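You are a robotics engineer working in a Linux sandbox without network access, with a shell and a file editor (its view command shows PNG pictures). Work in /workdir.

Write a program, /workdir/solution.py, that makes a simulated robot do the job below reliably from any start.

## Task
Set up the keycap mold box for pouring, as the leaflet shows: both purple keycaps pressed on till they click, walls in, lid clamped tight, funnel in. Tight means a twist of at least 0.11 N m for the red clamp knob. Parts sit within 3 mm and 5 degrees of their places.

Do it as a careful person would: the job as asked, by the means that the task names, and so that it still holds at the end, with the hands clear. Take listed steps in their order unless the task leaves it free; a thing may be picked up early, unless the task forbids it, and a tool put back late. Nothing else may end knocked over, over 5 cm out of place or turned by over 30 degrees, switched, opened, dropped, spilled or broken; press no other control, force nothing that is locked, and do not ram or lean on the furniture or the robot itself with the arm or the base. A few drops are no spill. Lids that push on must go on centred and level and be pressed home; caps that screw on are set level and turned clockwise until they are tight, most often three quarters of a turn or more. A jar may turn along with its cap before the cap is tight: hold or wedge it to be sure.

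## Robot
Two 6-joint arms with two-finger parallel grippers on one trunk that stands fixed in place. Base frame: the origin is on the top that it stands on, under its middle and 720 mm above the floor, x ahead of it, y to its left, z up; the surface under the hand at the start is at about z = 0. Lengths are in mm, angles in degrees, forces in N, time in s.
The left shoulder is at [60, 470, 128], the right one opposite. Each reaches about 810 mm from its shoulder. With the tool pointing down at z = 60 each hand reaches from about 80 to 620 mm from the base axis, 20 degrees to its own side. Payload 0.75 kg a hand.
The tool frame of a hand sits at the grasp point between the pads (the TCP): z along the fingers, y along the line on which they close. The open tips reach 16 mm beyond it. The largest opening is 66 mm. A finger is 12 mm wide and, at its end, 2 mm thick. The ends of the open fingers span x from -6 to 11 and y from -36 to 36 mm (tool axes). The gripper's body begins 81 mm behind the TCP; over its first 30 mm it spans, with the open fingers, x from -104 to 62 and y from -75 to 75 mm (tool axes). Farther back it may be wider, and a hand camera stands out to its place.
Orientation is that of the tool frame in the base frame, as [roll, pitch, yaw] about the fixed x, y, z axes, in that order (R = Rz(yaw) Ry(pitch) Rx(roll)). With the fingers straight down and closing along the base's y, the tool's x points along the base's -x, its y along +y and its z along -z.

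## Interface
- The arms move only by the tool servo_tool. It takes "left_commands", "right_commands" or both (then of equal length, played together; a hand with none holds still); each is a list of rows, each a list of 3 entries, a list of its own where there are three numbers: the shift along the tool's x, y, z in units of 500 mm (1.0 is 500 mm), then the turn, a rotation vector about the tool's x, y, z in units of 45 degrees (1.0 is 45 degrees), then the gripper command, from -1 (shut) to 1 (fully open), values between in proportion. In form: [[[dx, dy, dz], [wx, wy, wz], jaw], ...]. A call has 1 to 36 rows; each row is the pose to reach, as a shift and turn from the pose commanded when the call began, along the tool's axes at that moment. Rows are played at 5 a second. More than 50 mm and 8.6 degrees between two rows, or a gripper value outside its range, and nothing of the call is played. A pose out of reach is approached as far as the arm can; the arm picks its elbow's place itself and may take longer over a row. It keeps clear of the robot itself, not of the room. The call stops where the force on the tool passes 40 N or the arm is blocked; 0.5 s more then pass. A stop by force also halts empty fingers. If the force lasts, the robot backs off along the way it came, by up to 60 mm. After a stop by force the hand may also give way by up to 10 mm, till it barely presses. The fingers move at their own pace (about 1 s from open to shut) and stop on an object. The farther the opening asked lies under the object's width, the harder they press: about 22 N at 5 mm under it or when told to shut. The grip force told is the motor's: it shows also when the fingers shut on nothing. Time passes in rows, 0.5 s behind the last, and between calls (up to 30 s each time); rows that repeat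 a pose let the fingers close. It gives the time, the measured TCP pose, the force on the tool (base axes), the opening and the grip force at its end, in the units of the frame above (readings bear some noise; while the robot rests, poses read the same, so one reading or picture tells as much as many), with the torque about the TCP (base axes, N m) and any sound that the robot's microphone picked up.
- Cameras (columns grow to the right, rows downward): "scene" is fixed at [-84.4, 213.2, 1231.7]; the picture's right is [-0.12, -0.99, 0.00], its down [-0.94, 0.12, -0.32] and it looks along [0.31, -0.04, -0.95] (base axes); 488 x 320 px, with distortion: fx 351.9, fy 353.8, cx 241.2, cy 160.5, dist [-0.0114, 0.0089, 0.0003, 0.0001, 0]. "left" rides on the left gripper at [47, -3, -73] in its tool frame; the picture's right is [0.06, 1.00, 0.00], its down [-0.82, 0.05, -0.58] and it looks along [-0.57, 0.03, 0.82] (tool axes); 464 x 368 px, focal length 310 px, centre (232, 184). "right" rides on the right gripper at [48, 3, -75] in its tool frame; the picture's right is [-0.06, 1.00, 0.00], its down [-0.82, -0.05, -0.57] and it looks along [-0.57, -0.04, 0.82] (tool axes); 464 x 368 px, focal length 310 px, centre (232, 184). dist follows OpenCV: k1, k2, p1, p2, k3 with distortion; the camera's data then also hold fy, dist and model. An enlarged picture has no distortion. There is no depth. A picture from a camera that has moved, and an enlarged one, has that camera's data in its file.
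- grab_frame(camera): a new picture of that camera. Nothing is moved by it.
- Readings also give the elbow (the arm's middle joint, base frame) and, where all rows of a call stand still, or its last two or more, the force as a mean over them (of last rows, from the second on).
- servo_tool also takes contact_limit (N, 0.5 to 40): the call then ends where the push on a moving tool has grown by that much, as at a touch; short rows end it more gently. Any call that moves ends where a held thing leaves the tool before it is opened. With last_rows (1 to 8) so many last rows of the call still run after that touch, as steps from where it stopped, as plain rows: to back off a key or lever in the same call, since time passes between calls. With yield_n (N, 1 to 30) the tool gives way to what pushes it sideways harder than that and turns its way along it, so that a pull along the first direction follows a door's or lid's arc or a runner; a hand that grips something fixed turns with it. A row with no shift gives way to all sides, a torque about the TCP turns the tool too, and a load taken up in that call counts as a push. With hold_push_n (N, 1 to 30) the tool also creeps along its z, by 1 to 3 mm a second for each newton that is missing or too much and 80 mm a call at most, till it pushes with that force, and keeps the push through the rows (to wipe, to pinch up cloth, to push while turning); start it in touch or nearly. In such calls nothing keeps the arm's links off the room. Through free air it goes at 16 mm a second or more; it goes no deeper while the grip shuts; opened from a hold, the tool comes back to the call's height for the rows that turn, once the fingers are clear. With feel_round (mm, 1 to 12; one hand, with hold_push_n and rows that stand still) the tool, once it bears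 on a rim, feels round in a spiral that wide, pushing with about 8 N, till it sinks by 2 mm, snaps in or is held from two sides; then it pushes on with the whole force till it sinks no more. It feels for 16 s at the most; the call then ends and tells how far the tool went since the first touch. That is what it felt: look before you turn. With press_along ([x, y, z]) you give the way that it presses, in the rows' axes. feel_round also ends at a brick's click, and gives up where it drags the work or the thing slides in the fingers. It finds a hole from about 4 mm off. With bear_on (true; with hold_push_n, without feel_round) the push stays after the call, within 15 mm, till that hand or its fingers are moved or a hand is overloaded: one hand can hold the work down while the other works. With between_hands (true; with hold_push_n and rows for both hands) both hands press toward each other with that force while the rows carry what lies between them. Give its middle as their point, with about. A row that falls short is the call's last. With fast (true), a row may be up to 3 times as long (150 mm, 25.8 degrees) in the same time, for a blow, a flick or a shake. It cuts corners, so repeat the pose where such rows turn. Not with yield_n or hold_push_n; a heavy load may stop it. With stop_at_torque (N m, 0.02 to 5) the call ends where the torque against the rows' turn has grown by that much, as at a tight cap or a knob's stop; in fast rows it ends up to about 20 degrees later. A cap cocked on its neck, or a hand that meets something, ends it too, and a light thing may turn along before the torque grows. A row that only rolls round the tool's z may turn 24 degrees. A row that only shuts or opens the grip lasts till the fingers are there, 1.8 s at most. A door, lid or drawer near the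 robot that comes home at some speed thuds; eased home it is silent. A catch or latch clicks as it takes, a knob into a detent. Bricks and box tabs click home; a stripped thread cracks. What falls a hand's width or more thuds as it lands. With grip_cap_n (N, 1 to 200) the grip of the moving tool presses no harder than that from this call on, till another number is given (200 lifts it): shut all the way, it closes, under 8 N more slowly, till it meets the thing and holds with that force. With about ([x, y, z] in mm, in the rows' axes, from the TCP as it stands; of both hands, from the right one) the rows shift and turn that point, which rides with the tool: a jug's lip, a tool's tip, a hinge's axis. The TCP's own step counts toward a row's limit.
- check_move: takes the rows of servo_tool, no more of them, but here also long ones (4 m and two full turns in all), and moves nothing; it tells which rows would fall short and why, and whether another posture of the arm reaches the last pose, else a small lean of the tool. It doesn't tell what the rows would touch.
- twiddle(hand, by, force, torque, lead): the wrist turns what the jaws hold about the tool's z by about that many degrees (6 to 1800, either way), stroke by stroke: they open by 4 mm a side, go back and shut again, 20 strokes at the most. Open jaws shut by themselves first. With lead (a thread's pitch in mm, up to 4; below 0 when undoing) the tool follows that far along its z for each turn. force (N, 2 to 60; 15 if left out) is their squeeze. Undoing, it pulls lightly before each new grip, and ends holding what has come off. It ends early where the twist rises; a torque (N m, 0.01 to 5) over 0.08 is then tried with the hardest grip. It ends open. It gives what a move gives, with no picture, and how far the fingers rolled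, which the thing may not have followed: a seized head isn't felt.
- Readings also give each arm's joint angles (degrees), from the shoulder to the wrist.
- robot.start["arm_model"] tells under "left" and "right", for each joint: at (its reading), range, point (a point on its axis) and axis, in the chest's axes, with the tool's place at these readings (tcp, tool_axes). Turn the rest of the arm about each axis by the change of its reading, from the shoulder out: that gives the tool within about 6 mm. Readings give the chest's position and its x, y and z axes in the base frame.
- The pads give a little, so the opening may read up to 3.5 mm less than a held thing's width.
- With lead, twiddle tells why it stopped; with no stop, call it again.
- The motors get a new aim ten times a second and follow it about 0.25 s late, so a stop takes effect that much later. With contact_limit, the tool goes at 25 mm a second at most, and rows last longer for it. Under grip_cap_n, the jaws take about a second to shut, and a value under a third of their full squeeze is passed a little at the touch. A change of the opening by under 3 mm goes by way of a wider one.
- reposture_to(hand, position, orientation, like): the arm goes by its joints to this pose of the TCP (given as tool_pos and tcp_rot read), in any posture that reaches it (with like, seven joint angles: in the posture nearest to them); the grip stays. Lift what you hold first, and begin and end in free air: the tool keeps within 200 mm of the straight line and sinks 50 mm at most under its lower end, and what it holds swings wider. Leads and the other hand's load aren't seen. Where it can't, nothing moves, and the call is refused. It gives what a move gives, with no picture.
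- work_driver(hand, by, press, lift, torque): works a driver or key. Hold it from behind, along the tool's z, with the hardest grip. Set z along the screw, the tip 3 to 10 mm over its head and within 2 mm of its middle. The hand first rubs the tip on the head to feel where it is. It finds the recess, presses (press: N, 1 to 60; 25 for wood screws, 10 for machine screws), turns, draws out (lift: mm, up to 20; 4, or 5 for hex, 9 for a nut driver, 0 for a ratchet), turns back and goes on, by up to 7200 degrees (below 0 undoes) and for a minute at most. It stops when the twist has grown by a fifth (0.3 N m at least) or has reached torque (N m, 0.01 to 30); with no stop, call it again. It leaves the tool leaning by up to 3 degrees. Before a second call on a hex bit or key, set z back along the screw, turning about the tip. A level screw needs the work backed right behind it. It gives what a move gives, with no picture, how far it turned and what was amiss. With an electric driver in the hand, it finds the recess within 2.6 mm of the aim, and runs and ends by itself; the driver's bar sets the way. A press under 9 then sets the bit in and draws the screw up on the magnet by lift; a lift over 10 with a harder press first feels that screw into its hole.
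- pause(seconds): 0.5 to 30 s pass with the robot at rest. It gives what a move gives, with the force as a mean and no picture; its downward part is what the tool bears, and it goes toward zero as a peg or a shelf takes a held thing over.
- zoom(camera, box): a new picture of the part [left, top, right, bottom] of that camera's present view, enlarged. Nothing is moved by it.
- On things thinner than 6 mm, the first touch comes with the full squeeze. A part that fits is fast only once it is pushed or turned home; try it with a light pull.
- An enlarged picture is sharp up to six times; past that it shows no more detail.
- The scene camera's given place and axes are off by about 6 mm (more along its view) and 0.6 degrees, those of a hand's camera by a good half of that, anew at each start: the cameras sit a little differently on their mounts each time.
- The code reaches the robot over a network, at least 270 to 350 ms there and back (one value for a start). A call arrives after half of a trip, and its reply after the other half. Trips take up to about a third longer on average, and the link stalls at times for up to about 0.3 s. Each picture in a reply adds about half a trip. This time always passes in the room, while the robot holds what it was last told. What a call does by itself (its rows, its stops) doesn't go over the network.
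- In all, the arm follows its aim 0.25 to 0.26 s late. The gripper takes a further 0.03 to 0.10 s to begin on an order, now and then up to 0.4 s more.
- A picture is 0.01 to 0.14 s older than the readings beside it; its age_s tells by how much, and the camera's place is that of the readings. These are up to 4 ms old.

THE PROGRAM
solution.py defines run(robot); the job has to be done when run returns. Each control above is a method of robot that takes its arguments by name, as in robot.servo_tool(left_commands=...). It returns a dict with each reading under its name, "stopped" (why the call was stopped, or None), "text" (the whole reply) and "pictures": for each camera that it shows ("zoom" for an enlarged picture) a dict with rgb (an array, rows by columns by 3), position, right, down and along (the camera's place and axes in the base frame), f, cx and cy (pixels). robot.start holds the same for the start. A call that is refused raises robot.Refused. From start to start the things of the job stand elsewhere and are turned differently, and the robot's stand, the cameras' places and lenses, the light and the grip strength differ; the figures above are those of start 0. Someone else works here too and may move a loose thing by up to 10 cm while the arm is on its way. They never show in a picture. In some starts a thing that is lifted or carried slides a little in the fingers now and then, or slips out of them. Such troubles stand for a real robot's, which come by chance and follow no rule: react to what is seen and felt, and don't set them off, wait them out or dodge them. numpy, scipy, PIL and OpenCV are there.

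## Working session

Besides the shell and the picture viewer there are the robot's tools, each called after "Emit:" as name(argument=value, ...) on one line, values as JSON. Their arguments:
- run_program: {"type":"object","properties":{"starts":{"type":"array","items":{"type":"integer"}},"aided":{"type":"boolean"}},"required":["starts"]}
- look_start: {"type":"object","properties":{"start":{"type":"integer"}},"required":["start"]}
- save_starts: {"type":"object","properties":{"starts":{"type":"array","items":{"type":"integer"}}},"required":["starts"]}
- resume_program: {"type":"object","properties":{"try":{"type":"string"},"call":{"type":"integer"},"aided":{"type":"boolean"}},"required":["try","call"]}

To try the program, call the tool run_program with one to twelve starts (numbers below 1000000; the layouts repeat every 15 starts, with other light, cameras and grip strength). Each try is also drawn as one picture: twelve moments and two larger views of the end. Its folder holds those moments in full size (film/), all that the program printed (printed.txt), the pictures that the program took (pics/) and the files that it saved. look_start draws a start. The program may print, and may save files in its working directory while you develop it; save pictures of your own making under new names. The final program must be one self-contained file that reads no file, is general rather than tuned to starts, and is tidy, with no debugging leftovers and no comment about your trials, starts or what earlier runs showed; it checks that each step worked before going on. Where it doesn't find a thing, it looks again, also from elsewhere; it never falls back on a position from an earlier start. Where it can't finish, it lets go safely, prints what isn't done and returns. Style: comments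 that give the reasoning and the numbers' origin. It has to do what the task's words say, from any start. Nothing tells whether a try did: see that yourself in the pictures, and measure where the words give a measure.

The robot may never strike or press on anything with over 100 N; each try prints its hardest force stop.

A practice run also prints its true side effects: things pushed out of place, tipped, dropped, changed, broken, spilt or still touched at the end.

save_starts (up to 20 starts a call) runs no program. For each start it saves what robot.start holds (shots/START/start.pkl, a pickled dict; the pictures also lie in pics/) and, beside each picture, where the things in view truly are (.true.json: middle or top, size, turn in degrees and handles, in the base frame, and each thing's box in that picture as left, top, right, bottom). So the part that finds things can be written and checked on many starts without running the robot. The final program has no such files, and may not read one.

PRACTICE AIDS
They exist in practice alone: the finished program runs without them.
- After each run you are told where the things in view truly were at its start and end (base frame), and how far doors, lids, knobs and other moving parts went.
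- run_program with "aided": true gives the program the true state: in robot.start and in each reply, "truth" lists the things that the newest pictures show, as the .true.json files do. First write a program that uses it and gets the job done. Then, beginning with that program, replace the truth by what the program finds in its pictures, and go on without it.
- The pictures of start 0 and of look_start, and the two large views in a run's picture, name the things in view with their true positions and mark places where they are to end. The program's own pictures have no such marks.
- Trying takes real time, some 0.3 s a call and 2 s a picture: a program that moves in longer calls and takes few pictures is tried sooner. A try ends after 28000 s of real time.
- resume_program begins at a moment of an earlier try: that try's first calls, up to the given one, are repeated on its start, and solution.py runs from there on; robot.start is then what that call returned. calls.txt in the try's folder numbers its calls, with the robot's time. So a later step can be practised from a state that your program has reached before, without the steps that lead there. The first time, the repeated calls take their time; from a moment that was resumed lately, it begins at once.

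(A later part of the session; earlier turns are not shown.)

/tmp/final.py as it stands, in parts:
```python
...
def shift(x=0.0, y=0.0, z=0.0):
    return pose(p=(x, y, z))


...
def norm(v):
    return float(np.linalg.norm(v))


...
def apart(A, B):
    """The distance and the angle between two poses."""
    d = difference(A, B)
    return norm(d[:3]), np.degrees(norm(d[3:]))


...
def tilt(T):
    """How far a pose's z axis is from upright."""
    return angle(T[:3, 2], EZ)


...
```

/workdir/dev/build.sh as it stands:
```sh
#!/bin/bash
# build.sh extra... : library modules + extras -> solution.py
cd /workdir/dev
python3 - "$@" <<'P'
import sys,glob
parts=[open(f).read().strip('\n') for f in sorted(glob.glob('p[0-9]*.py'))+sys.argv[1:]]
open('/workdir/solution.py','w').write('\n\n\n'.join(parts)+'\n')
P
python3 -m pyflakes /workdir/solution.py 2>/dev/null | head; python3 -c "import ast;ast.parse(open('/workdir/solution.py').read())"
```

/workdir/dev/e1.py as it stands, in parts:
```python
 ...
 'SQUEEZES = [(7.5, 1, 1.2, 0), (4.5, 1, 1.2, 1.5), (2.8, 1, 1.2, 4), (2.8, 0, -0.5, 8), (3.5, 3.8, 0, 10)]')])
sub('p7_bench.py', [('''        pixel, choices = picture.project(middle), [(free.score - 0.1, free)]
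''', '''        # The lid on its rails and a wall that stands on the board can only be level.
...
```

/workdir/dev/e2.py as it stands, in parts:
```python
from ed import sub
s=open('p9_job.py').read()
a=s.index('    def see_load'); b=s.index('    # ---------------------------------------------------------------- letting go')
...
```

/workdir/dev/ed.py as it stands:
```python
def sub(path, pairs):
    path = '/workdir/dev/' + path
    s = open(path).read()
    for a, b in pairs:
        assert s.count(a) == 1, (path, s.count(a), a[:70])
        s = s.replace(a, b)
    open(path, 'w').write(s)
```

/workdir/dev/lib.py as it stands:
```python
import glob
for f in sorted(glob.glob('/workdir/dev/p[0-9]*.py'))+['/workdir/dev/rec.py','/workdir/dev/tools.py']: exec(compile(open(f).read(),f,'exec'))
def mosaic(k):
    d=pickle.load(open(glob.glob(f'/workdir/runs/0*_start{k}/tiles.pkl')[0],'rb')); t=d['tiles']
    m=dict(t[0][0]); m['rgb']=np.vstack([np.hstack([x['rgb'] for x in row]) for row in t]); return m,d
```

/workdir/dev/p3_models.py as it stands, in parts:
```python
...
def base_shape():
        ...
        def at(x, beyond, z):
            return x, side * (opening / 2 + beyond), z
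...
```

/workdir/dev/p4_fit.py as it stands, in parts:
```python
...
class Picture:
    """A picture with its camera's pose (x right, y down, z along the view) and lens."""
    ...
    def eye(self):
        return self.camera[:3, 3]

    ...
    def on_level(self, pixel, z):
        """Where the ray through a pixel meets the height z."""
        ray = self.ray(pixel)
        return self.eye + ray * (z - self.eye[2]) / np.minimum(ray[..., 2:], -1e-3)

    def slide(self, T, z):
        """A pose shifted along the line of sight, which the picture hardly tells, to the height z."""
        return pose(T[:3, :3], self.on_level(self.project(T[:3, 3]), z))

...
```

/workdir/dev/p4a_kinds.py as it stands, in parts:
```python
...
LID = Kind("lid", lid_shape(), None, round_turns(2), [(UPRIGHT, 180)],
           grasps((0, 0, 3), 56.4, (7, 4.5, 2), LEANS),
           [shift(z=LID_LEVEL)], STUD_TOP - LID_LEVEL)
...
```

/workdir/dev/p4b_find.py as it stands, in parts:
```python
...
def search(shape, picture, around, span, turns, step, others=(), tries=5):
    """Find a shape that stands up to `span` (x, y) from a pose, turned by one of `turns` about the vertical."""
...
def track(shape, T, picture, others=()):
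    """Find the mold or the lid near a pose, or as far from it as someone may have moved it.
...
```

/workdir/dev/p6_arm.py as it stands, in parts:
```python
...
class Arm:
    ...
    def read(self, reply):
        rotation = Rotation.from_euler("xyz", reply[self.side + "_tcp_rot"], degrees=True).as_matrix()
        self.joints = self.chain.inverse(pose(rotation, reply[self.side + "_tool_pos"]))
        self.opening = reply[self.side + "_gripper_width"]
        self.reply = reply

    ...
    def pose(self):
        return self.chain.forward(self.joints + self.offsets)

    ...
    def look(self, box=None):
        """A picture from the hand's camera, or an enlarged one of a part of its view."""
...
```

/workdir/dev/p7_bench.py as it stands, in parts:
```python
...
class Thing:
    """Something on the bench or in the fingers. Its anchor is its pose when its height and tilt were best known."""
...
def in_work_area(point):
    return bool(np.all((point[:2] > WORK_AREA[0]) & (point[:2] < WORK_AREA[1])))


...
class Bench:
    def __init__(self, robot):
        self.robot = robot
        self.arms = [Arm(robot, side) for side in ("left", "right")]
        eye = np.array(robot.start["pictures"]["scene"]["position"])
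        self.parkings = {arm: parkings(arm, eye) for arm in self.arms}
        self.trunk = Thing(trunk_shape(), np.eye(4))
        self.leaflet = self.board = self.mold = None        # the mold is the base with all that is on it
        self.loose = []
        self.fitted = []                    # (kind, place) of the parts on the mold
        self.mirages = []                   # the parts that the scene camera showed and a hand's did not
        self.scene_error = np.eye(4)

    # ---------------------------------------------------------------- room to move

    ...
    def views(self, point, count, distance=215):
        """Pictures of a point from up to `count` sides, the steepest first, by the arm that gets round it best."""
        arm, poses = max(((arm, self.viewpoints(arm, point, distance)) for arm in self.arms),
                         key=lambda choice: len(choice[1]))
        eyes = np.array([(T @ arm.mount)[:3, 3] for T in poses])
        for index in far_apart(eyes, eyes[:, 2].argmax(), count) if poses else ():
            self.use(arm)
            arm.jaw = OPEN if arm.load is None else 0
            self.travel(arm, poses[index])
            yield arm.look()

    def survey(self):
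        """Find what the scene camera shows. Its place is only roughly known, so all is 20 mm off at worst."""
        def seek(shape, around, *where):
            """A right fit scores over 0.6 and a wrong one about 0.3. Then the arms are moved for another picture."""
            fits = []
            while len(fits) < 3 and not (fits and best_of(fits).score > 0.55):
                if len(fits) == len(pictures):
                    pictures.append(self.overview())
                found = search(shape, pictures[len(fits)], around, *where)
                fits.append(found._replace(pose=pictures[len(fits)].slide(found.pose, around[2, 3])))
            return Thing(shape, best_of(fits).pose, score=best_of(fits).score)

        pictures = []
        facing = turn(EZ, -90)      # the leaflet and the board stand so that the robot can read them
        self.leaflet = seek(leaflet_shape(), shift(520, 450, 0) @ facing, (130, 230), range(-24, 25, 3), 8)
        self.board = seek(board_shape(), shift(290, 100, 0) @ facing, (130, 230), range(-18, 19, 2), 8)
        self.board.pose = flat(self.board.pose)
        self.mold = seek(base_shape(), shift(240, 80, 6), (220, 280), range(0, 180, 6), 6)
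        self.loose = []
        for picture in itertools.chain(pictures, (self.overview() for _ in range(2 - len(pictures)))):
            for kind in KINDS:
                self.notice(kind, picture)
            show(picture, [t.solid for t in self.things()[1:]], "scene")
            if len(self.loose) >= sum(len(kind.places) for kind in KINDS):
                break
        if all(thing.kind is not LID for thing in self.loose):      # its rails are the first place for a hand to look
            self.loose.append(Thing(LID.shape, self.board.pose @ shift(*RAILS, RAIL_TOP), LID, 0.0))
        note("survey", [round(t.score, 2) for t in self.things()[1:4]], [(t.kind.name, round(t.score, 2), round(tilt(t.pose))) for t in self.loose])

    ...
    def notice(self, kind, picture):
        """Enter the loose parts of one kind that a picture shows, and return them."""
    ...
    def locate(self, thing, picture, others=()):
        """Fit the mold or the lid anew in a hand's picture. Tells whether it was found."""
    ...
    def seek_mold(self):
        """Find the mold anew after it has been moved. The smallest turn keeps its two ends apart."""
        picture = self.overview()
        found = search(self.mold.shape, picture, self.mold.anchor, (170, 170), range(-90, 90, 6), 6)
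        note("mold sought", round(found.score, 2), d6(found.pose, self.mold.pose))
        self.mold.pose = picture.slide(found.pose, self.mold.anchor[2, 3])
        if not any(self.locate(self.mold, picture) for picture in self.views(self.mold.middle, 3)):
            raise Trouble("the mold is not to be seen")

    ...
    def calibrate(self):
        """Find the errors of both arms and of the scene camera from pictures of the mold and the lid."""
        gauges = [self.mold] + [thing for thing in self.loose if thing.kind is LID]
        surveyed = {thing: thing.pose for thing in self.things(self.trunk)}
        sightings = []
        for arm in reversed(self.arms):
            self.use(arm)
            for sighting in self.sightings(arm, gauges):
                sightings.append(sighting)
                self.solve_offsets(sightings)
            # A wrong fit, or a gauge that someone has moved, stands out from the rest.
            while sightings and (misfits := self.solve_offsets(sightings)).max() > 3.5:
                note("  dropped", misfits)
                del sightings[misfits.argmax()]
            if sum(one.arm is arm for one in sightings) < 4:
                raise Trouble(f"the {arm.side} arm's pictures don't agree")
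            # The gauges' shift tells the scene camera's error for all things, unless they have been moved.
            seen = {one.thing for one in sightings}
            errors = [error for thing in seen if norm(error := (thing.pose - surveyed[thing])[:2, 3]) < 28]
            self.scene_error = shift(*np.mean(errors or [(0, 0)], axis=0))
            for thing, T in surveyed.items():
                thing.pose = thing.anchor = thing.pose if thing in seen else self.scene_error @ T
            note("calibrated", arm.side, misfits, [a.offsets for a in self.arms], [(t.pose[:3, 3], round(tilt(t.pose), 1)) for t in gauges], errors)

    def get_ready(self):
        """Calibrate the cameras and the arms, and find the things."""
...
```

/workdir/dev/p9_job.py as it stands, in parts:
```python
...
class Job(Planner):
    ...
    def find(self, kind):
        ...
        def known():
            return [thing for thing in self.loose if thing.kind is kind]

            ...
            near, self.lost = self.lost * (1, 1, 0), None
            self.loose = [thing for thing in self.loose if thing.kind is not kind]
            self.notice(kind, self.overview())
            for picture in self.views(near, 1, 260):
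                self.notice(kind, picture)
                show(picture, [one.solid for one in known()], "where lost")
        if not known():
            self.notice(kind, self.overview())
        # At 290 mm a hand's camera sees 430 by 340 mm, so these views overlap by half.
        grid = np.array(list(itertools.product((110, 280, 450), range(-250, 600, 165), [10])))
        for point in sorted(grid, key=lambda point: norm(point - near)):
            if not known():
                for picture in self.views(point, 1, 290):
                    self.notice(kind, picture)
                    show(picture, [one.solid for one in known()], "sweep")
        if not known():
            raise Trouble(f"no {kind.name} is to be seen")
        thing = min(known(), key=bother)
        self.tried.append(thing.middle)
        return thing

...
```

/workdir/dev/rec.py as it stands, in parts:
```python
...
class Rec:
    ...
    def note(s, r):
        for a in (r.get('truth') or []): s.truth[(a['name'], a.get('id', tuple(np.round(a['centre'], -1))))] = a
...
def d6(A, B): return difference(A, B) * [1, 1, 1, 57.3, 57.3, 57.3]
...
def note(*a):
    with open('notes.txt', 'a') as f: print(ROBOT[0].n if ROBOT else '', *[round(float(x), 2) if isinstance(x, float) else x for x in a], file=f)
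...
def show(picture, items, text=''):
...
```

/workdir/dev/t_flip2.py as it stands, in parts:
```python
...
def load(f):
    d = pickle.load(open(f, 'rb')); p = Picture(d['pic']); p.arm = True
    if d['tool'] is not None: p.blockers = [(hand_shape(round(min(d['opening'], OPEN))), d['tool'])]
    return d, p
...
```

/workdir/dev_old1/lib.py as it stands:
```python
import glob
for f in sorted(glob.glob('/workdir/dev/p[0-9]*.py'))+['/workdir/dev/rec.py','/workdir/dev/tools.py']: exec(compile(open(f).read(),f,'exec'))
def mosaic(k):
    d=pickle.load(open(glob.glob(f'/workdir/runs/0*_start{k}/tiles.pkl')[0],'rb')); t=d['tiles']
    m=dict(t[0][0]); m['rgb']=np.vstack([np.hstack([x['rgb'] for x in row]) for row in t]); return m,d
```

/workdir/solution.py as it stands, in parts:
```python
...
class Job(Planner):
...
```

```bash
cd /workdir/dev; cat > /tmp/e.py <<'E'
from ed import sub
sub('p7_bench.py', [
('''            yield arm.look()

    def survey(self):''', '''            yield arm.look()

    def sweep(self, near):
        """Hands' pictures of the whole work area, from a point outward, each with the point that it is aimed at."""
        # At 290 mm a hand's camera sees 430 by 340 mm, so these views overlap by half.
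        grid = np.array(list(itertools.product((110, 280, 450), range(-250, 600, 165), [10])))
        for point in sorted(grid, key=lambda point: norm(point - near)):
            for picture in self.views(point, 1, 290):
                yield point, picture

    def sweep_for_mold(self):
        """Seek the mold with the hands, as the trunk may hide it from the scene camera. Tells whether it was found."""
        mold = self.mold
        for point, picture in self.sweep(mold.anchor[:3, 3]):
            around = pose(mold.anchor[:3, :3], (*point[:2], mold.anchor[2, 3]))
            found = search(mold.shape, picture, around, (130, 130), range(-90, 90, 5), 5)
            found = track(mold.shape, found.pose, picture)
            note("  sweep", point, round(found.score, 2), found.count, found.pose[:3, 3], tilt(found.pose))
            show(picture, [(mold.shape, found.pose)], "mold sweep")
            if found.score > 0.7 and found.count > 400:
                mold.pose = picture.slide(found.pose, around[2, 3])
                return True
        return False

    def survey(self):'''),
('''        pictures = []
        facing =''', '''        pictures, failed_before = [], self.mold is not None
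        facing ='''),
('''        self.loose = []
        for picture in itertools.chain(''', '''        self.loose = []
        if self.mold.score <= 0.55 or failed_before:
            self.mold.score = 0.0
            if not self.sweep_for_mold():
                note("no mold in the sweep")
        for picture in itertools.chain('''.replace('''            self.mold.score = 0.0
            if not self.sweep_for_mold():
                note("no mold in the sweep")
''','''            self.mold.score = 0.0       # its place then says nothing of the scene camera's error
''').replace("if self.mold.score <= 0.55 or failed_before:", "if (self.mold.score <= 0.55 or failed_before) and self.sweep_for_mold():")),
('''        """Find the mold anew after it has been moved. The smallest turn keeps its two ends apart."""
''', '''        """Find the mold anew after it has been moved. The smallest turn keeps its two ends apart."""
        def confirmed():
            return any(self.locate(self.mold, view) for view in self.views(self.mold.middle, 3))

'''),
('''        if not any(self.locate(self.mold, picture) for picture in self.views(self.mold.middle, 3)):
''', '''        if not (confirmed() or (self.sweep_for_mold() and confirmed())):
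'''),
('''            errors = [error for thing in seen if norm(error := (thing.pose - surveyed[thing])[:2, 3]) < 28]
''', '''            errors = [error for thing in seen if (thing.kind is LID or thing.score > 0)
                      and norm(error := (thing.pose - surveyed[thing])[:2, 3]) < 28]
'''),
])
sub('p9_job.py', [
('''        # At 290 mm a hand's camera sees 430 by 340 mm, so these views overlap by half.
        grid = np.array(list(itertools.product((110, 280, 450), range(-250, 600, 165), [10])))
        for point in sorted(grid, key=lambda point: norm(point - near)):
            if not known():
                for picture in self.views(point, 1, 290):
                    self.notice(kind, picture)
                    show(picture, [one.solid for one in known()], "sweep")
        if not known():
''', '''        if not known() and not any(self.notice(kind, picture) for _, picture in self.sweep(near)):
'''),
])
E
PYTHONPATH=. python3 /tmp/e.py; diff bak10/p7_bench.py p7_bench.py | head -90; tail -22 p9_job.py; cat rec.py | head -70; tail -30 exp13.py
```

```text
217a218,239
>     def sweep(self, near):
>         """Hands' pictures of the whole work area, from a point outward, each with the point that it is aimed at."""
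>         # At 290 mm a hand's camera sees 430 by 340 mm, so these views overlap by half.
>         grid = np.array(list(itertools.product((110, 280, 450), range(-250, 600, 165), [10])))
>         for point in sorted(grid, key=lambda point: norm(point - near)):
>             for picture in self.views(point, 1, 290):
>                 yield point, picture
> 
>     def sweep_for_mold(self):
>         """Seek the mold with the hands, as the trunk may hide it from the scene camera. Tells whether it was found."""
>         mold = self.mold
>         for point, picture in self.sweep(mold.anchor[:3, 3]):
>             around = pose(mold.anchor[:3, :3], (*point[:2], mold.anchor[2, 3]))
>             found = search(mold.shape, picture, around, (130, 130), range(-90, 90, 5), 5)
>             found = track(mold.shape, found.pose, picture)
>             note("  sweep", point, round(found.score, 2), found.count, found.pose[:3, 3], tilt(found.pose))
>             show(picture, [(mold.shape, found.pose)], "mold sweep")
>             if found.score > 0.7 and found.count > 400:
>                 mold.pose = picture.slide(found.pose, around[2, 3])
>                 return True
>         return False
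> 
230c252
<         pictures = []
---
>         pictures, failed_before = [], self.mold is not None
236a259,260
>         if (self.mold.score <= 0.55 or failed_before) and self.sweep_for_mold():
>             self.mold.score = 0.0       # its place then says nothing of the scene camera's error
348a373,375
>         def confirmed():
>             return any(self.locate(self.mold, view) for view in self.views(self.mold.middle, 3))
> 
353c380
<         if not any(self.locate(self.mold, picture) for picture in self.views(self.mold.middle, 3)):
---
>         if not (confirmed() or (self.sweep_for_mold() and confirmed())):
421c448,449
<             errors = [error for thing in seen if norm(error := (thing.pose - surveyed[thing])[:2, 3]) < 28]
---
>             errors = [error for thing in seen if (thing.kind is LID or thing.score > 0)
>                       and norm(error := (thing.pose - surveyed[thing])[:2, 3]) < 28]
            if arm.load is not None:
                self.put_aside(arm, arm.load.kind.places[0])
            self.park(arm)


def work(robot):
    job = Job(robot)
    steps = [(f"{kind.name} in place", functools.partial(job.install, kind, place))
             for kind in KINDS for place in kind.places]
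    steps.insert(-1, ("knobs tight", job.clamp))
    try:
        job.persist(3, job.get_ready)
        while steps:
            steps[0][1]()
            del steps[0]
        print("The mold box is ready for pouring. Its knobs held {:.2f} and {:.2f} N m, as read.".format(*job.twists))
    except Trouble as trouble:
        print(f"Stopped, as {trouble}. Not done:", ", ".join(name for name, _ in steps))
    try:
        job.persist(3, job.leave)
    except Trouble as trouble:
        print(f"The arms are not drawn back, as {trouble}.")


import pickle, time, os
LOG = []
class Rec:
    """development recorder"""
    def __init__(s, robot): s._r = robot; s.start = robot.start; s.Refused = robot.Refused; s.truth = {}; s.note(robot.start); s.n = 0
    def note(s, r):
        for a in (r.get('truth') or []): s.truth[(a['name'], a.get('id', tuple(np.round(a['centre'], -1))))] = a
    def __getattr__(s, name):
        f = getattr(s._r, name)
        def call(**kw):
            r = f(**kw); s.n += 1; s.last = r
            LOG.append(dict(n=s.n, call=name, kw={k: v for k, v in kw.items() if 'commands' not in k}, r={k: v for k, v in r.items() if k != 'pictures'}))
            return r
        return call
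def keep(name, obj): pickle.dump(obj, open(name + '.pkl', 'wb'))
def pic_data(p): return dict(rgb=p.rgb, f=p.f, cx=p.centre[0] + .5, cy=p.centre[1] + .5, position=p.eye, right=p.camera[:3, 0], down=p.camera[:3, 1], along=p.camera[:3, 2])
np.set_printoptions(precision=2, suppress=True, linewidth=200)
def tool_at(x, y, z, yaw=0, lean=0): return shift(x, y, z) @ turn(EZ, yaw) @ turn(EY, 180 + lean)
def d6(A, B): return difference(A, B) * [1, 1, 1, 57.3, 57.3, 57.3]
NOTES = []
ROBOT = []
def note(*a):
    with open('notes.txt', 'a') as f: print(ROBOT[0].n if ROBOT else '', *[round(float(x), 2) if isinstance(x, float) else x for x in a], file=f)
SHOWN = []
def show(picture, items, text=''):
    k = len(SHOWN); SHOWN.append(1); im = cv2.resize(picture.rgb, None, fx=1.5, fy=1.5, interpolation=cv2.INTER_CUBIC)
    for j, (shape, T) in enumerate(items):
        pl, px, ac, to, rim, _ = visible_edges(shape, T, picture, [it for i, it in enumerate(items) if i != j])
        for p in px[::2]: cv2.circle(im, tuple(np.round(((p + 0.5) * 1.5 - 0.5) * 16).astype(int)), 13, [(0, 255, 0), (255, 255, 0), (255, 0, 255), (0, 255, 255)][j % 4], -1, cv2.LINE_AA, 4)
    cv2.putText(im, f'{k} {text}', (4, im.shape[0] - 8), 0, .6, (255, 255, 255), 2)
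    cv2.imwrite(f'v{k:03d}.jpg', im[:, :, ::-1]); note(f'v{k:03d}', text)
    keep(f'v{k:03d}', dict(pic=pic_data(picture), items=[T for s, T in items], tool=picture.blockers[0][1] if picture.arm else None, opening=2 * abs(picture.blockers[0][0].edges[0, 1]) if picture.arm else None, text=text))

NAMES = {'keycap': 'keycap', 'long wall': 'long mold', 'short wall': 'short mold', 'lid': 'mold lid', 'knob': 'knob', 'funnel': 'funnel'}
def truth(thing, arm, mold=None, held=None):
    tr = ROBOT[0].last.get('truth')
    if not tr: return
    mid = thing.middle if mold is None else apply(arm.pose, thing.middle if held is None else apply(held, thing.kind.middle))
    c = [a for a in tr if NAMES[thing.kind.name] in a['name']]
    if not c: return
    a = min(c, key=lambda a: norm(mid - a['centre'])); b = [b for b in tr if 'box base' in b['name']]
    if mold is None or not b: return note('    TRUE', a['centre'], a['yaw'], a['tilt'], 'est-true', mid - a['centre'])
    b = b[0]; rel = apply(turn(EZ, -b['yaw']), np.array(a['centre']) - b['centre']) + [0, 0, 33]
    note('    TRUE rel', rel, 'yaw', a['yaw'] - b['yaw'], 'tilt', a['tilt'], 'base', b['centre'], b['yaw'], b['tilt'], 'est rel', apply(inv(mold.pose), mid))
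DUMPS = []
def dump(J):
    DUMPS.append(1)
    if J.mold is None: return
    keep(f'state{len(DUMPS)}', dict(arms=[dict(offsets=a.offsets, mount=a.mount, joints=a.joints) for a in J.arms], leaflet=J.leaflet.pose, board=J.board.pose, mold=J.mold.pose,
        loose=[(t.kind.name, t.pose, t.score) for t in J.loose], fitted=[(k.name, p) for k, p in J.fitted]))
def run(robot):
    robot = Rec(robot); ROBOT.append(robot)
    try: work(robot)
    finally: keep('log', LOG)
        for _ in range(5):
            arm = holder() or J.pick(J.find(kind), place)
            if arm.grasp.direct and J.place_options(arm, kind, arm.load.pose, arm.grasp.width, J.mold.pose @ place, lenient=1.5)[1] is not None: return arm
            J.put_aside(arm, place)
        raise Trouble("too many stations")
    def drop(kind, place):
        arm = J.persist(4, get_direct, kind, place)
        for _ in range(3000):
            if kind is KEYCAP: p, lean = (rng.uniform(-70, 70), rng.uniform(-32, 32), PLATE_TOP + rng.uniform(12, 35)), rng.uniform(35, 60)
            else: p, lean = (rng.uniform(-60, 60), rng.uniform(-45, 45), 80), rng.uniform(0, 6)
            P = J.mold.pose @ shift(*p) @ turn(EZ, rng.uniform(0, 360)) @ turn(EY, lean * rng.choice([-1, 1]))
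            T = P @ inv(arm.load.pose)
            if points_down(T) and arm.room(T) > 2 and arm.room(shift(z=70) @ T) > 2 and all(J.clearance(shift(z=z) @ T, 32, load=arm.load) > 3 for z in (0, 20, 40)): break
        J.rise(arm); J.travel(arm, shift(z=70) @ T); arm.move(T, 10)
        arm.load = None; arm.set_jaw(30); arm.move(shift(z=80) @ T, 15); note("DROPPED", kind.name, np.array(p))
        J.lost = T[:3, 3]; J.tried = [t.middle for t in J.loose if t.kind is kind] * 12
        J.install(kind, place)
    steps = [(KEYCAP, 0), (KEYCAP, 1), (LONG_WALL, 0), (SHORT_WALL, 0)]
    if seed % 3 == 1: steps = [(LONG_WALL, 0), (SHORT_WALL, 0)]
    if seed % 3 == 2: steps = [(KEYCAP, 0), (SHORT_WALL, 0), (LONG_WALL, 0)]
    for kind, k in steps:
        if time.time() - t0 > 900: break
        try:
            note("===== drop", kind.name); J.tried = []
            drop(kind, kind.places[k]); print(kind.name, "ok;", end=" ")
        except Trouble as e:
            print(kind.name, "FAILED", e, end="; "); break
        except Late:
            print(kind.name, "LATE", end="; "); break
    J.persist(3, J.leave)
```

```bash
cd /workdir/dev; cat > t_sweep.py <<'E'
exec(open('/workdir/dev/lib.py').read())
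import json,os,time
TR={6004:(307,119),6005:(142,171),6006:(107,215),6007:(224,78),6008:(160,141),6009:(284,123),6010:(159,1),6011:(139,234),6012:(194,27),6013:(148,136),6014:(230,199),6015:(189,39)}
t00=time.time()
for k in map(int,sys.argv[1:]):
    for f in sorted(glob.glob(f'/workdir/runs/039_start{k}/pics/0??_*t.png')):
        n=int(os.path.basename(f)[:3])
        if n==0 or n>85 or time.time()-t00>45: continue
        d=json.load(open(f[:-4]+'.json')); d['rgb']=cv2.imread(f)[:,:,::-1].copy()
        P=Picture(d); p=P.on_level((232,95),6)
        if not in_work_area(p) or P.eye[2]<170: continue
        t0=time.time()
        a=search(base_shape(),P,shift(*p),(130,130),range(-90,90,5),5); b=track(base_shape(),a.pose,P)
        print(k,os.path.basename(f),'eye z',int(P.eye[2]),'aim off',int(norm(p[:2]-TR[k])),'%.2f'%a.score,'%.2f'%b.score,b.count,'err',int(norm(b.pose[:2,3]-TR[k])),'%.1fs'%(time.time()-t0),flush=True)
E
export OMP_NUM_THREADS=1; python3 t_sweep.py 6006 6004 6005 6007 6008 6009 > /tmp/a.txt 2>&1 & python3 t_sweep.py 6010 6011 6012 6013 6014 6015 > /tmp/b.txt 2>&1; wait; cat /tmp/a.txt /tmp/b.txt
```

```text
6006 001_left.png eye z 375 aim off 398 0.32 0.34 2106 err 473 2.5s
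6006 045_right.png eye z 228 aim off 274 0.22 0.27 1778 err 283 2.9s
6006 067_left.png eye z 183 aim off 204 0.22 0.22 1666 err 215 2.8s
6006 081_left.png eye z 221 aim off 270 0.21 0.34 1700 err 492 2.9s
6004 001_left.png eye z 327 aim off 288 0.37 0.40 1933 err 303 2.6s
6004 020_right.png eye z 217 aim off 179 0.31 0.35 1789 err 49 2.8s
6004 047_left.png eye z 189 aim off 22 0.77 0.79 1475 err 2 1.7s
6004 063_left.png eye z 238 aim off 184 0.24 0.47 1805 err 20 2.9s
6004 084_left.png eye z 185 aim off 37 0.20 0.25 1889 err 94 3.1s
6005 001_left.png eye z 393 aim off 314 0.37 0.38 1915 err 381 2.7s
6005 017_right.png eye z 215 aim off 293 0.19 0.26 1715 err 459 3.1s
6005 032_right.png eye z 179 aim off 6 0.84 0.84 1727 err 7 1.8s
6005 041_left.png eye z 227 aim off 9 0.85 0.85 1233 err 7 1.6s
6005 061_left.png eye z 233 aim off 285 0.23 0.22 1255 err 284 2.8s
6005 064_left.png eye z 192 aim off 277 0.18 0.25 1792 err 266 3.1s
6005 085_left.png eye z 198 aim off 259 0.23 0.23 1899 err 267 2.9s
6007 001_left.png eye z 354 aim off 310 0.25 0.43 1923 err 571 2.5s
6007 002_right.png eye z 294 aim off 146 0.30 0.32 1689 err 170 2.4s
6010 001_left.png eye z 321 aim off 348 0.39 0.41 1827 err 471 2.5s
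6010 002_right.png eye z 296 aim off 181 0.27 0.29 1887 err 170 2.7s
6010 022_right.png eye z 240 aim off 8 0.88 0.88 1397 err 6 1.5s
6010 047_left.png eye z 239 aim off 13 0.87 0.87 1433 err 9 1.5s
6010 067_left.png eye z 183 aim off 202 0.24 0.31 1835 err 397 2.9s
6010 085_left.png eye z 183 aim off 43 0.24 0.25 1858 err 118 3.0s
6011 001_left.png eye z 381 aim off 291 0.41 0.42 2023 err 445 2.7s
6011 045_left.png eye z 225 aim off 5 0.80 0.80 1739 err 3 1.7s
6011 068_left.png eye z 183 aim off 244 0.30 0.37 1598 err 392 2.9s
6012 001_left.png eye z 360 aim off 244 0.36 0.37 1954 err 391 2.7s
6012 002_right.png eye z 297 aim off 234 0.13 0.23 1968 err 306 2.9s
6012 022_right.png eye z 237 aim off 4 0.83 0.84 1326 err 1 1.6s
6012 037_right.png eye z 223 aim off 213 0.18 0.22 1805 err 142 3.1s
6012 046_left.png eye z 229 aim off 7 0.80 0.81 1736 err 3 1.9s
6012 072_right.png eye z 180 aim off 115 0.73 0.73 1792 err 9 3.3s
6013 001_left.png eye z 358 aim off 345 0.38 0.39 1829 err 439 2.6s
6013 040_right.png eye z 236 aim off 10 0.81 0.80 1504 err 5 1.6s
6013 046_left.png eye z 220 aim off 7 0.87 0.86 1340 err 15 1.6s
6013 049_left.png eye z 230 aim off 25 0.84 0.86 1420 err 22 1.4s
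6013 068_left.png eye z 178 aim off 288 0.22 0.24 1921 err 277 2.8s
```

```bash
cd /workdir/dev; cat > /tmp/e.py <<'E'
from ed import sub
sub('p7_bench.py', [('''            if found.score > 0.7 and found.count > 400:
''','''            # From here a right fit has about 1000 edge points and scores over 0.7, a wrong one under 0.5.
            if found.score > 0.65 and found.count > 400:
''')])
E
PYTHONPATH=. python3 /tmp/e.py; cat > exp14.py <<'E'
def work(robot):
    J = Job(robot); t0 = time.time()
    J.mold = Thing(base_shape(), shift(2000, 0, 0))
    sw = J.sweep_for_mold
    def told():
        print("scene score", round(J.mold.score, 2), J.mold.pose[:3, 3], end=" ")
        r = sw(); print("sweep", r, J.mold.pose[:3, 3], round(time.time() - t0)); return r
    J.sweep_for_mold = told
    try:
        J.get_ready(); print("ready", J.mold.pose[:3, 3], J.scene_error[:2, 3], round(time.time() - t0))
        J.seek_mold(); print("sought", J.mold.pose[:3, 3], d6(J.mold.pose, J.mold.anchor), round(time.time() - t0))
    except Trouble as e:
        print("TROUBLE", e)
E
./build.sh rec.py exp14.py; tail -5 ../solution.py
```

```text
    try:
        J.get_ready(); print("ready", J.mold.pose[:3, 3], J.scene_error[:2, 3], round(time.time() - t0))
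        J.seek_mold(); print("sought", J.mold.pose[:3, 3], d6(J.mold.pose, J.mold.anchor), round(time.time() - t0))
    except Trouble as e:
        print("TROUBLE", e)
```

Emit:
run_program(starts=[6006,6010,6013,6004])

```text
start 6006: the program ran to its end; ended at 222 s after 103 calls; force stops 0; side effects: none; picture: runs/040_start6006/film.png
truly, at the start (base frame, mm): mold box base middle [107.0, 215.0, 38.0], turned 80.0 degrees; long mold wall middle [288.0, 437.0, 24.0], turned -90.0 degrees; short mold wall middle [289.0, 345.0, 24.0], turned -90.0 degrees; long mold wall middle [233.0, 437.0, 24.0], turned -90.0 degrees; short mold wall middle [234.0, 345.0, 24.0], turned -90.0 degrees; white mold lid middle [269.0, 4.0, 18.0], turned -90.0 degrees; yellow pouring funnel middle [139.0, -122.0, 21.0], turned 113.0 degrees; purple master keycap middle [403.0, 145.0, 8.0], turned 174.0 degrees; red clamp knob middle [309.0, 168.0, 14.0], turned 52.0 degrees; red clamp knob middle [79.0, 40.0, 7.0], turned 134.0 degrees; teal t-shirt middle [506.0, -289.0, 28.0]; folded purple t-shirt middle [271.0, -281.0, 31.0], turned -89.0 degrees; leaflet middle [475.0, 590.0, 133.0], turned -90.0 degrees; folded purple t-shirt middle [264.0, -276.0, 10.0], turned -91.0 degrees; orange t-shirt middle [258.0, 669.0, 28.0]; mold box kit board middle [229.0, 207.0, 11.0], turned -90.0 degrees
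truly, at the end (base frame, mm): mold box base middle [107.0, 215.0, 38.0], turned 80.0 degrees; long mold wall middle [288.0, 437.0, 24.0], turned -90.0 degrees; short mold wall middle [289.0, 345.0, 24.0], turned -90.0 degrees; long mold wall middle [233.0, 437.0, 24.0], turned -90.0 degrees; short mold wall middle [234.0, 345.0, 24.0], turned -90.0 degrees; white mold lid middle [269.0, 4.0, 18.0], turned -90.0 degrees; yellow pouring funnel middle [139.0, -122.0, 21.0], turned 113.0 degrees; purple master keycap middle [403.0, 145.0, 8.0], turned 174.0 degrees; red clamp knob middle [309.0, 168.0, 14.0], turned 52.0 degrees; red clamp knob middle [79.0, 40.0, 7.0], turned 134.0 degrees; mold box kit board middle [229.0, 207.0, 11.0], turned -90.0 degrees; folded purple t-shirt middle [271.0, -281.0, 31.0], turned -89.0 degrees
scene score 0.45 [241.4  361.94   6.  ] sweep True [102.56 226.35   6.  ] 74
ready [114.46 213.69   6.4 ] [ 1.95 13.58] 166
scene score 0.0 [246.22 380.51   6.4 ] sweep True [116.01 215.42   6.4 ] 212
sought [115.69 215.38   5.7 ] [ 1.24  1.69 -0.7   0.59  0.21 -0.17] 215

start 6010: the program ran to its end; ended at 168 s after 67 calls; force stops 0; side effects: none; picture: runs/040_start6010/film.png
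truly, at the start (base frame, mm): mold box base middle [159.0, 1.0, 38.0], turned -5.0 degrees; long mold wall middle [335.0, 370.0, 24.0], turned -90.0 degrees; short mold wall middle [335.0, 278.0, 24.0], turned -90.0 degrees; long mold wall middle [280.0, 370.0, 24.0], turned -90.0 degrees; short mold wall middle [280.0, 278.0, 24.0], turned -90.0 degrees; white mold lid middle [315.0, -63.0, 18.0], turned -90.0 degrees; yellow pouring funnel middle [382.0, 160.0, 28.0], turned -169.0 degrees; purple master keycap middle [180.0, 174.0, 15.0], turned 155.0 degrees; red clamp knob middle [127.0, -127.0, 7.0], turned -75.0 degrees; purple master keycap middle [67.0, 277.0, 8.0], turned 180.0 degrees; red clamp knob middle [242.0, -179.0, 7.0], turned 166.0 degrees; mold box kit board middle [275.0, 140.0, 11.0], turned -90.0 degrees; leaflet middle [559.0, 438.0, 133.0], turned -84.0 degrees; folded purple t-shirt middle [320.0, -331.0, 31.0], turned -89.0 degrees; folded purple t-shirt middle [314.0, -326.0, 10.0], turned -91.0 degrees; orange t-shirt middle [308.0, 618.0, 28.0]
truly, at the end (base frame, mm): mold box base middle [159.0, 1.0, 38.0], turned -5.0 degrees; long mold wall middle [335.0, 370.0, 24.0], turned -90.0 degrees; short mold wall middle [335.0, 278.0, 24.0], turned -90.0 degrees; long mold wall middle [280.0, 370.0, 24.0], turned -90.0 degrees; short mold wall middle [280.0, 278.0, 24.0], turned -90.0 degrees; white mold lid middle [315.0, -63.0, 18.0], turned -90.0 degrees; yellow pouring funnel middle [382.0, 160.0, 28.0], turned -169.0 degrees; purple master keycap middle [180.0, 174.0, 15.0], turned 155.0 degrees; red clamp knob middle [127.0, -127.0, 7.0], turned -75.0 degrees; purple master keycap middle [67.0, 277.0, 8.0], turned 180.0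 degrees; red clamp knob middle [242.0, -179.0, 7.0], turned 166.0 degrees; mold box kit board middle [275.0, 140.0, 11.0], turned -90.0 degrees; folded purple t-shirt middle [320.0, -331.0, 31.0], turned -89.0 degrees; folded purple t-shirt middle [314.0, -326.0, 10.0], turned -91.0 degrees
scene score 0.7 [170.01  -0.06   6.  ] sweep True [166.41  12.2    6.  ] 33
ready [163.94  -1.23   5.33] [-9.99 -2.34] 133
sought [164.57  -0.91   4.82] [ 0.63  0.32 -0.51 -0.15  0.43 -0.07] 157

start 6013: the program ran to its end; ended at 155 s after 64 calls; force stops 0; side effects: none; picture: runs/040_start6013/film.png
truly, at the start (base frame, mm): mold box base middle [148.0, 136.0, 37.0], turned -85.0 degrees; long mold wall middle [335.0, 370.0, 24.0], turned -90.0 degrees; short mold wall middle [335.0, 278.0, 24.0], turned -90.0 degrees; long mold wall middle [280.0, 370.0, 24.0], turned -90.0 degrees; short mold wall middle [280.0, 278.0, 24.0], turned -90.0 degrees; white mold lid middle [315.0, -63.0, 18.0], turned -90.0 degrees; yellow pouring funnel middle [130.0, -7.0, 21.0], turned 4.0 degrees; purple master keycap middle [366.0, 479.0, 8.0], turned 112.0 degrees; red clamp knob middle [367.0, 200.0, 14.0], turned 127.0 degrees; purple master keycap middle [189.0, 426.0, 15.0], turned 163.0 degrees; red clamp knob middle [226.0, -95.0, 14.0], turned -149.0 degrees; folded purple t-shirt middle [321.0, -331.0, 31.0], turned -89.0 degrees; folded purple t-shirt middle [314.0, -326.0, 10.0], turned -91.0 degrees; teal t-shirt middle [556.0, -339.0, 28.0]; leaflet middle [526.0, 558.0, 133.0], turned -88.0 degrees; mold box kit board middle [275.0, 140.0, 11.0], turned -90.0 degrees
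truly, at the end (base frame, mm): mold box base middle [148.0, 136.0, 37.0], turned -85.0 degrees; long mold wall middle [335.0, 370.0, 24.0], turned -90.0 degrees; short mold wall middle [335.0, 278.0, 24.0], turned -90.0 degrees; short mold wall middle [280.0, 278.0, 24.0], turned -90.0 degrees; white mold lid middle [315.0, -63.0, 18.0], turned -90.0 degrees; yellow pouring funnel middle [130.0, -7.0, 21.0], turned 4.0 degrees; purple master keycap middle [366.0, 479.0, 8.0], turned 112.0 degrees; red clamp knob middle [367.0, 200.0, 14.0], turned 127.0 degrees; red clamp knob middle [226.0, -95.0, 14.0], turned -149.0 degrees; mold box kit board middle [275.0, 140.0, 11.0], turned -90.0 degrees; folded purple t-shirt middle [321.0, -331.0, 31.0], turned -89.0 degrees; folded purple t-shirt middle [314.0, -326.0, 10.0], turned -91.0 degrees
scene score 0.84 [158.65 143.59   6.  ] sweep True [151.38 122.94   6.  ] 27
ready [144.5  134.46   4.64] [-16.9   -7.78] 119
sought [143.57 135.05   4.26] [-0.93  0.59 -0.37 -0.03  0.55 -0.15] 139

start 6004: the program ran to its end; ended at 137 s after 64 calls; force stops 0; side effects: none; picture: runs/040_start6004/film.png
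truly, at the start (base frame, mm): mold box base middle [307.0, 119.0, 40.0], turned 6.0 degrees; long mold wall middle [335.0, 370.0, 24.0], turned -90.0 degrees; short mold wall middle [335.0, 278.0, 24.0], turned -90.0 degrees; long mold wall middle [280.0, 370.0, 24.0], turned -90.0 degrees; short mold wall middle [280.0, 278.0, 24.0], turned -90.0 degrees; white mold lid middle [315.0, -63.0, 18.0], turned -90.0 degrees; yellow pouring funnel middle [151.0, 148.0, 21.0], turned -165.0 degrees; purple master keycap middle [91.0, 279.0, 8.0], turned -53.0 degrees; red clamp knob middle [167.0, -133.0, 14.0], turned 115.0 degrees; purple master keycap middle [363.0, 225.0, 15.0], turned 83.0 degrees; red clamp knob middle [460.0, 179.0, 7.0], turned -177.0 degrees; folded purple t-shirt middle [321.0, -331.0, 31.0], turned -89.0 degrees; folded purple t-shirt middle [314.0, -326.0, 10.0], turned -91.0 degrees; leaflet middle [549.0, 447.0, 133.0], turned -88.0 degrees; teal t-shirt middle [556.0, -339.0, 28.0]; orange t-shirt middle [308.0, 619.0, 28.0]
truly, at the end (base frame, mm): mold box base middle [307.0, 119.0, 40.0], turned 6.0 degrees; short mold wall middle [335.0, 278.0, 24.0], turned -90.0 degrees; short mold wall middle [280.0, 278.0, 24.0], turned -90.0 degrees; white mold lid middle [315.0, -63.0, 18.0], turned -90.0 degrees; yellow pouring funnel middle [151.0, 148.0, 21.0], turned -165.0 degrees; purple master keycap middle [91.0, 279.0, 8.0], turned -53.0 degrees; red clamp knob middle [167.0, -133.0, 14.0], turned 115.0 degrees; purple master keycap middle [363.0, 225.0, 15.0], turned 83.0 degrees; red clamp knob middle [460.0, 179.0, 7.0], turned -177.0 degrees; mold box kit board middle [275.0, 140.0, 11.0], turned -90.0 degrees; leaflet middle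 [549.0, 447.0, 133.0], turned -88.0 degrees; folded purple t-shirt middle [321.0, -331.0, 31.0], turned -89.0 degrees; folded purple t-shirt middle [314.0, -326.0, 10.0], turned -91.0 degrees
scene score 0.86 [331.97 122.76   6.  ] sweep True [315.03 107.61   6.  ] 27
ready [304.55 119.69   6.36] [-25.38  -1.92] 115
sought [304.68 119.65   6.33] [ 0.12 -0.04 -0.04 -0.08 -0.27 -0.16] 132
```

```bash
cd /workdir/dev; python3 final.py; cp ../solution.py final_v4.txt; diff final_v3.txt ../solution.py; grep -nE "note\(|show\(|dump\(|pickle|open\(" ../solution.py; awk 'length>120' ../solution.py | wc -l; cd /tmp/m1; OMP_NUM_THREADS=1 timeout 40 python3 /workdir/dev/mock.py 4 2>&1 | tail -4
```

```text
unused top set()
unused attrs set()
unused methods set()
UNDEFINED in run {'trouble'}
UNDEFINED in persist {'error'}
2356 lines
1360a1361,1381
>     def sweep(self, near):
>         """Hands' pictures of the whole work area, from a point outward, each with the point that it is aimed at."""
>         # At 290 mm a hand's camera sees 430 by 340 mm, so these views overlap by half.
>         grid = np.array(list(itertools.product((110, 280, 450), range(-250, 600, 165), [10])))
>         for point in sorted(grid, key=lambda point: norm(point - near)):
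>             for picture in self.views(point, 1, 290):
>                 yield point, picture
> 
>     def sweep_for_mold(self):
>         """Seek the mold with the hands, as the trunk may hide it from the scene camera. Tells whether it was found."""
>         mold = self.mold
>         for point, picture in self.sweep(mold.anchor[:3, 3]):
>             around = pose(mold.anchor[:3, :3], (*point[:2], mold.anchor[2, 3]))
>             found = search(mold.shape, picture, around, (130, 130), range(-90, 90, 5), 5)
>             found = track(mold.shape, found.pose, picture)
>             # From here a right fit has about 1000 edge points and scores over 0.7, a wrong one under 0.5.
>             if found.score > 0.65 and found.count > 400:
>                 mold.pose = picture.slide(found.pose, around[2, 3])
>                 return True
>         return False
> 
1373c1394
<         pictures = []
---
>         pictures, failed_before = [], self.mold is not None
1379a1401,1402
>         if (self.mold.score <= 0.55 or failed_before) and self.sweep_for_mold():
>             self.mold.score = 0.0       # its place then says nothing of the scene camera's error
1483a1507,1509
>         def confirmed():
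>             return any(self.locate(self.mold, view) for view in self.views(self.mold.middle, 3))
> 
1487c1513
<         if not any(self.locate(self.mold, picture) for picture in self.views(self.mold.middle, 3)):
---
>         if not (confirmed() or (self.sweep_for_mold() and confirmed())):
1552c1578,1579
<             errors = [error for thing in seen if norm(error := (thing.pose - surveyed[thing])[:2, 3]) < 28]
---
>             errors = [error for thing in seen if (thing.kind is LID or thing.score > 0)
>                       and norm(error := (thing.pose - surveyed[thing])[:2, 3]) < 28]
1813,1819c1840
<         # At 290 mm a hand's camera sees 430 by 340 mm, so these views overlap by half.
<         grid = np.array(list(itertools.product((110, 280, 450), range(-250, 600, 165), [10])))
<         for point in sorted(grid, key=lambda point: norm(point - near)):
<             if not known():
<                 for picture in self.views(point, 1, 290):
<                     self.notice(kind, picture)
<         if not known():
---
>         if not known() and not any(self.notice(kind, picture) for _, picture in self.sweep(near)):
0
```

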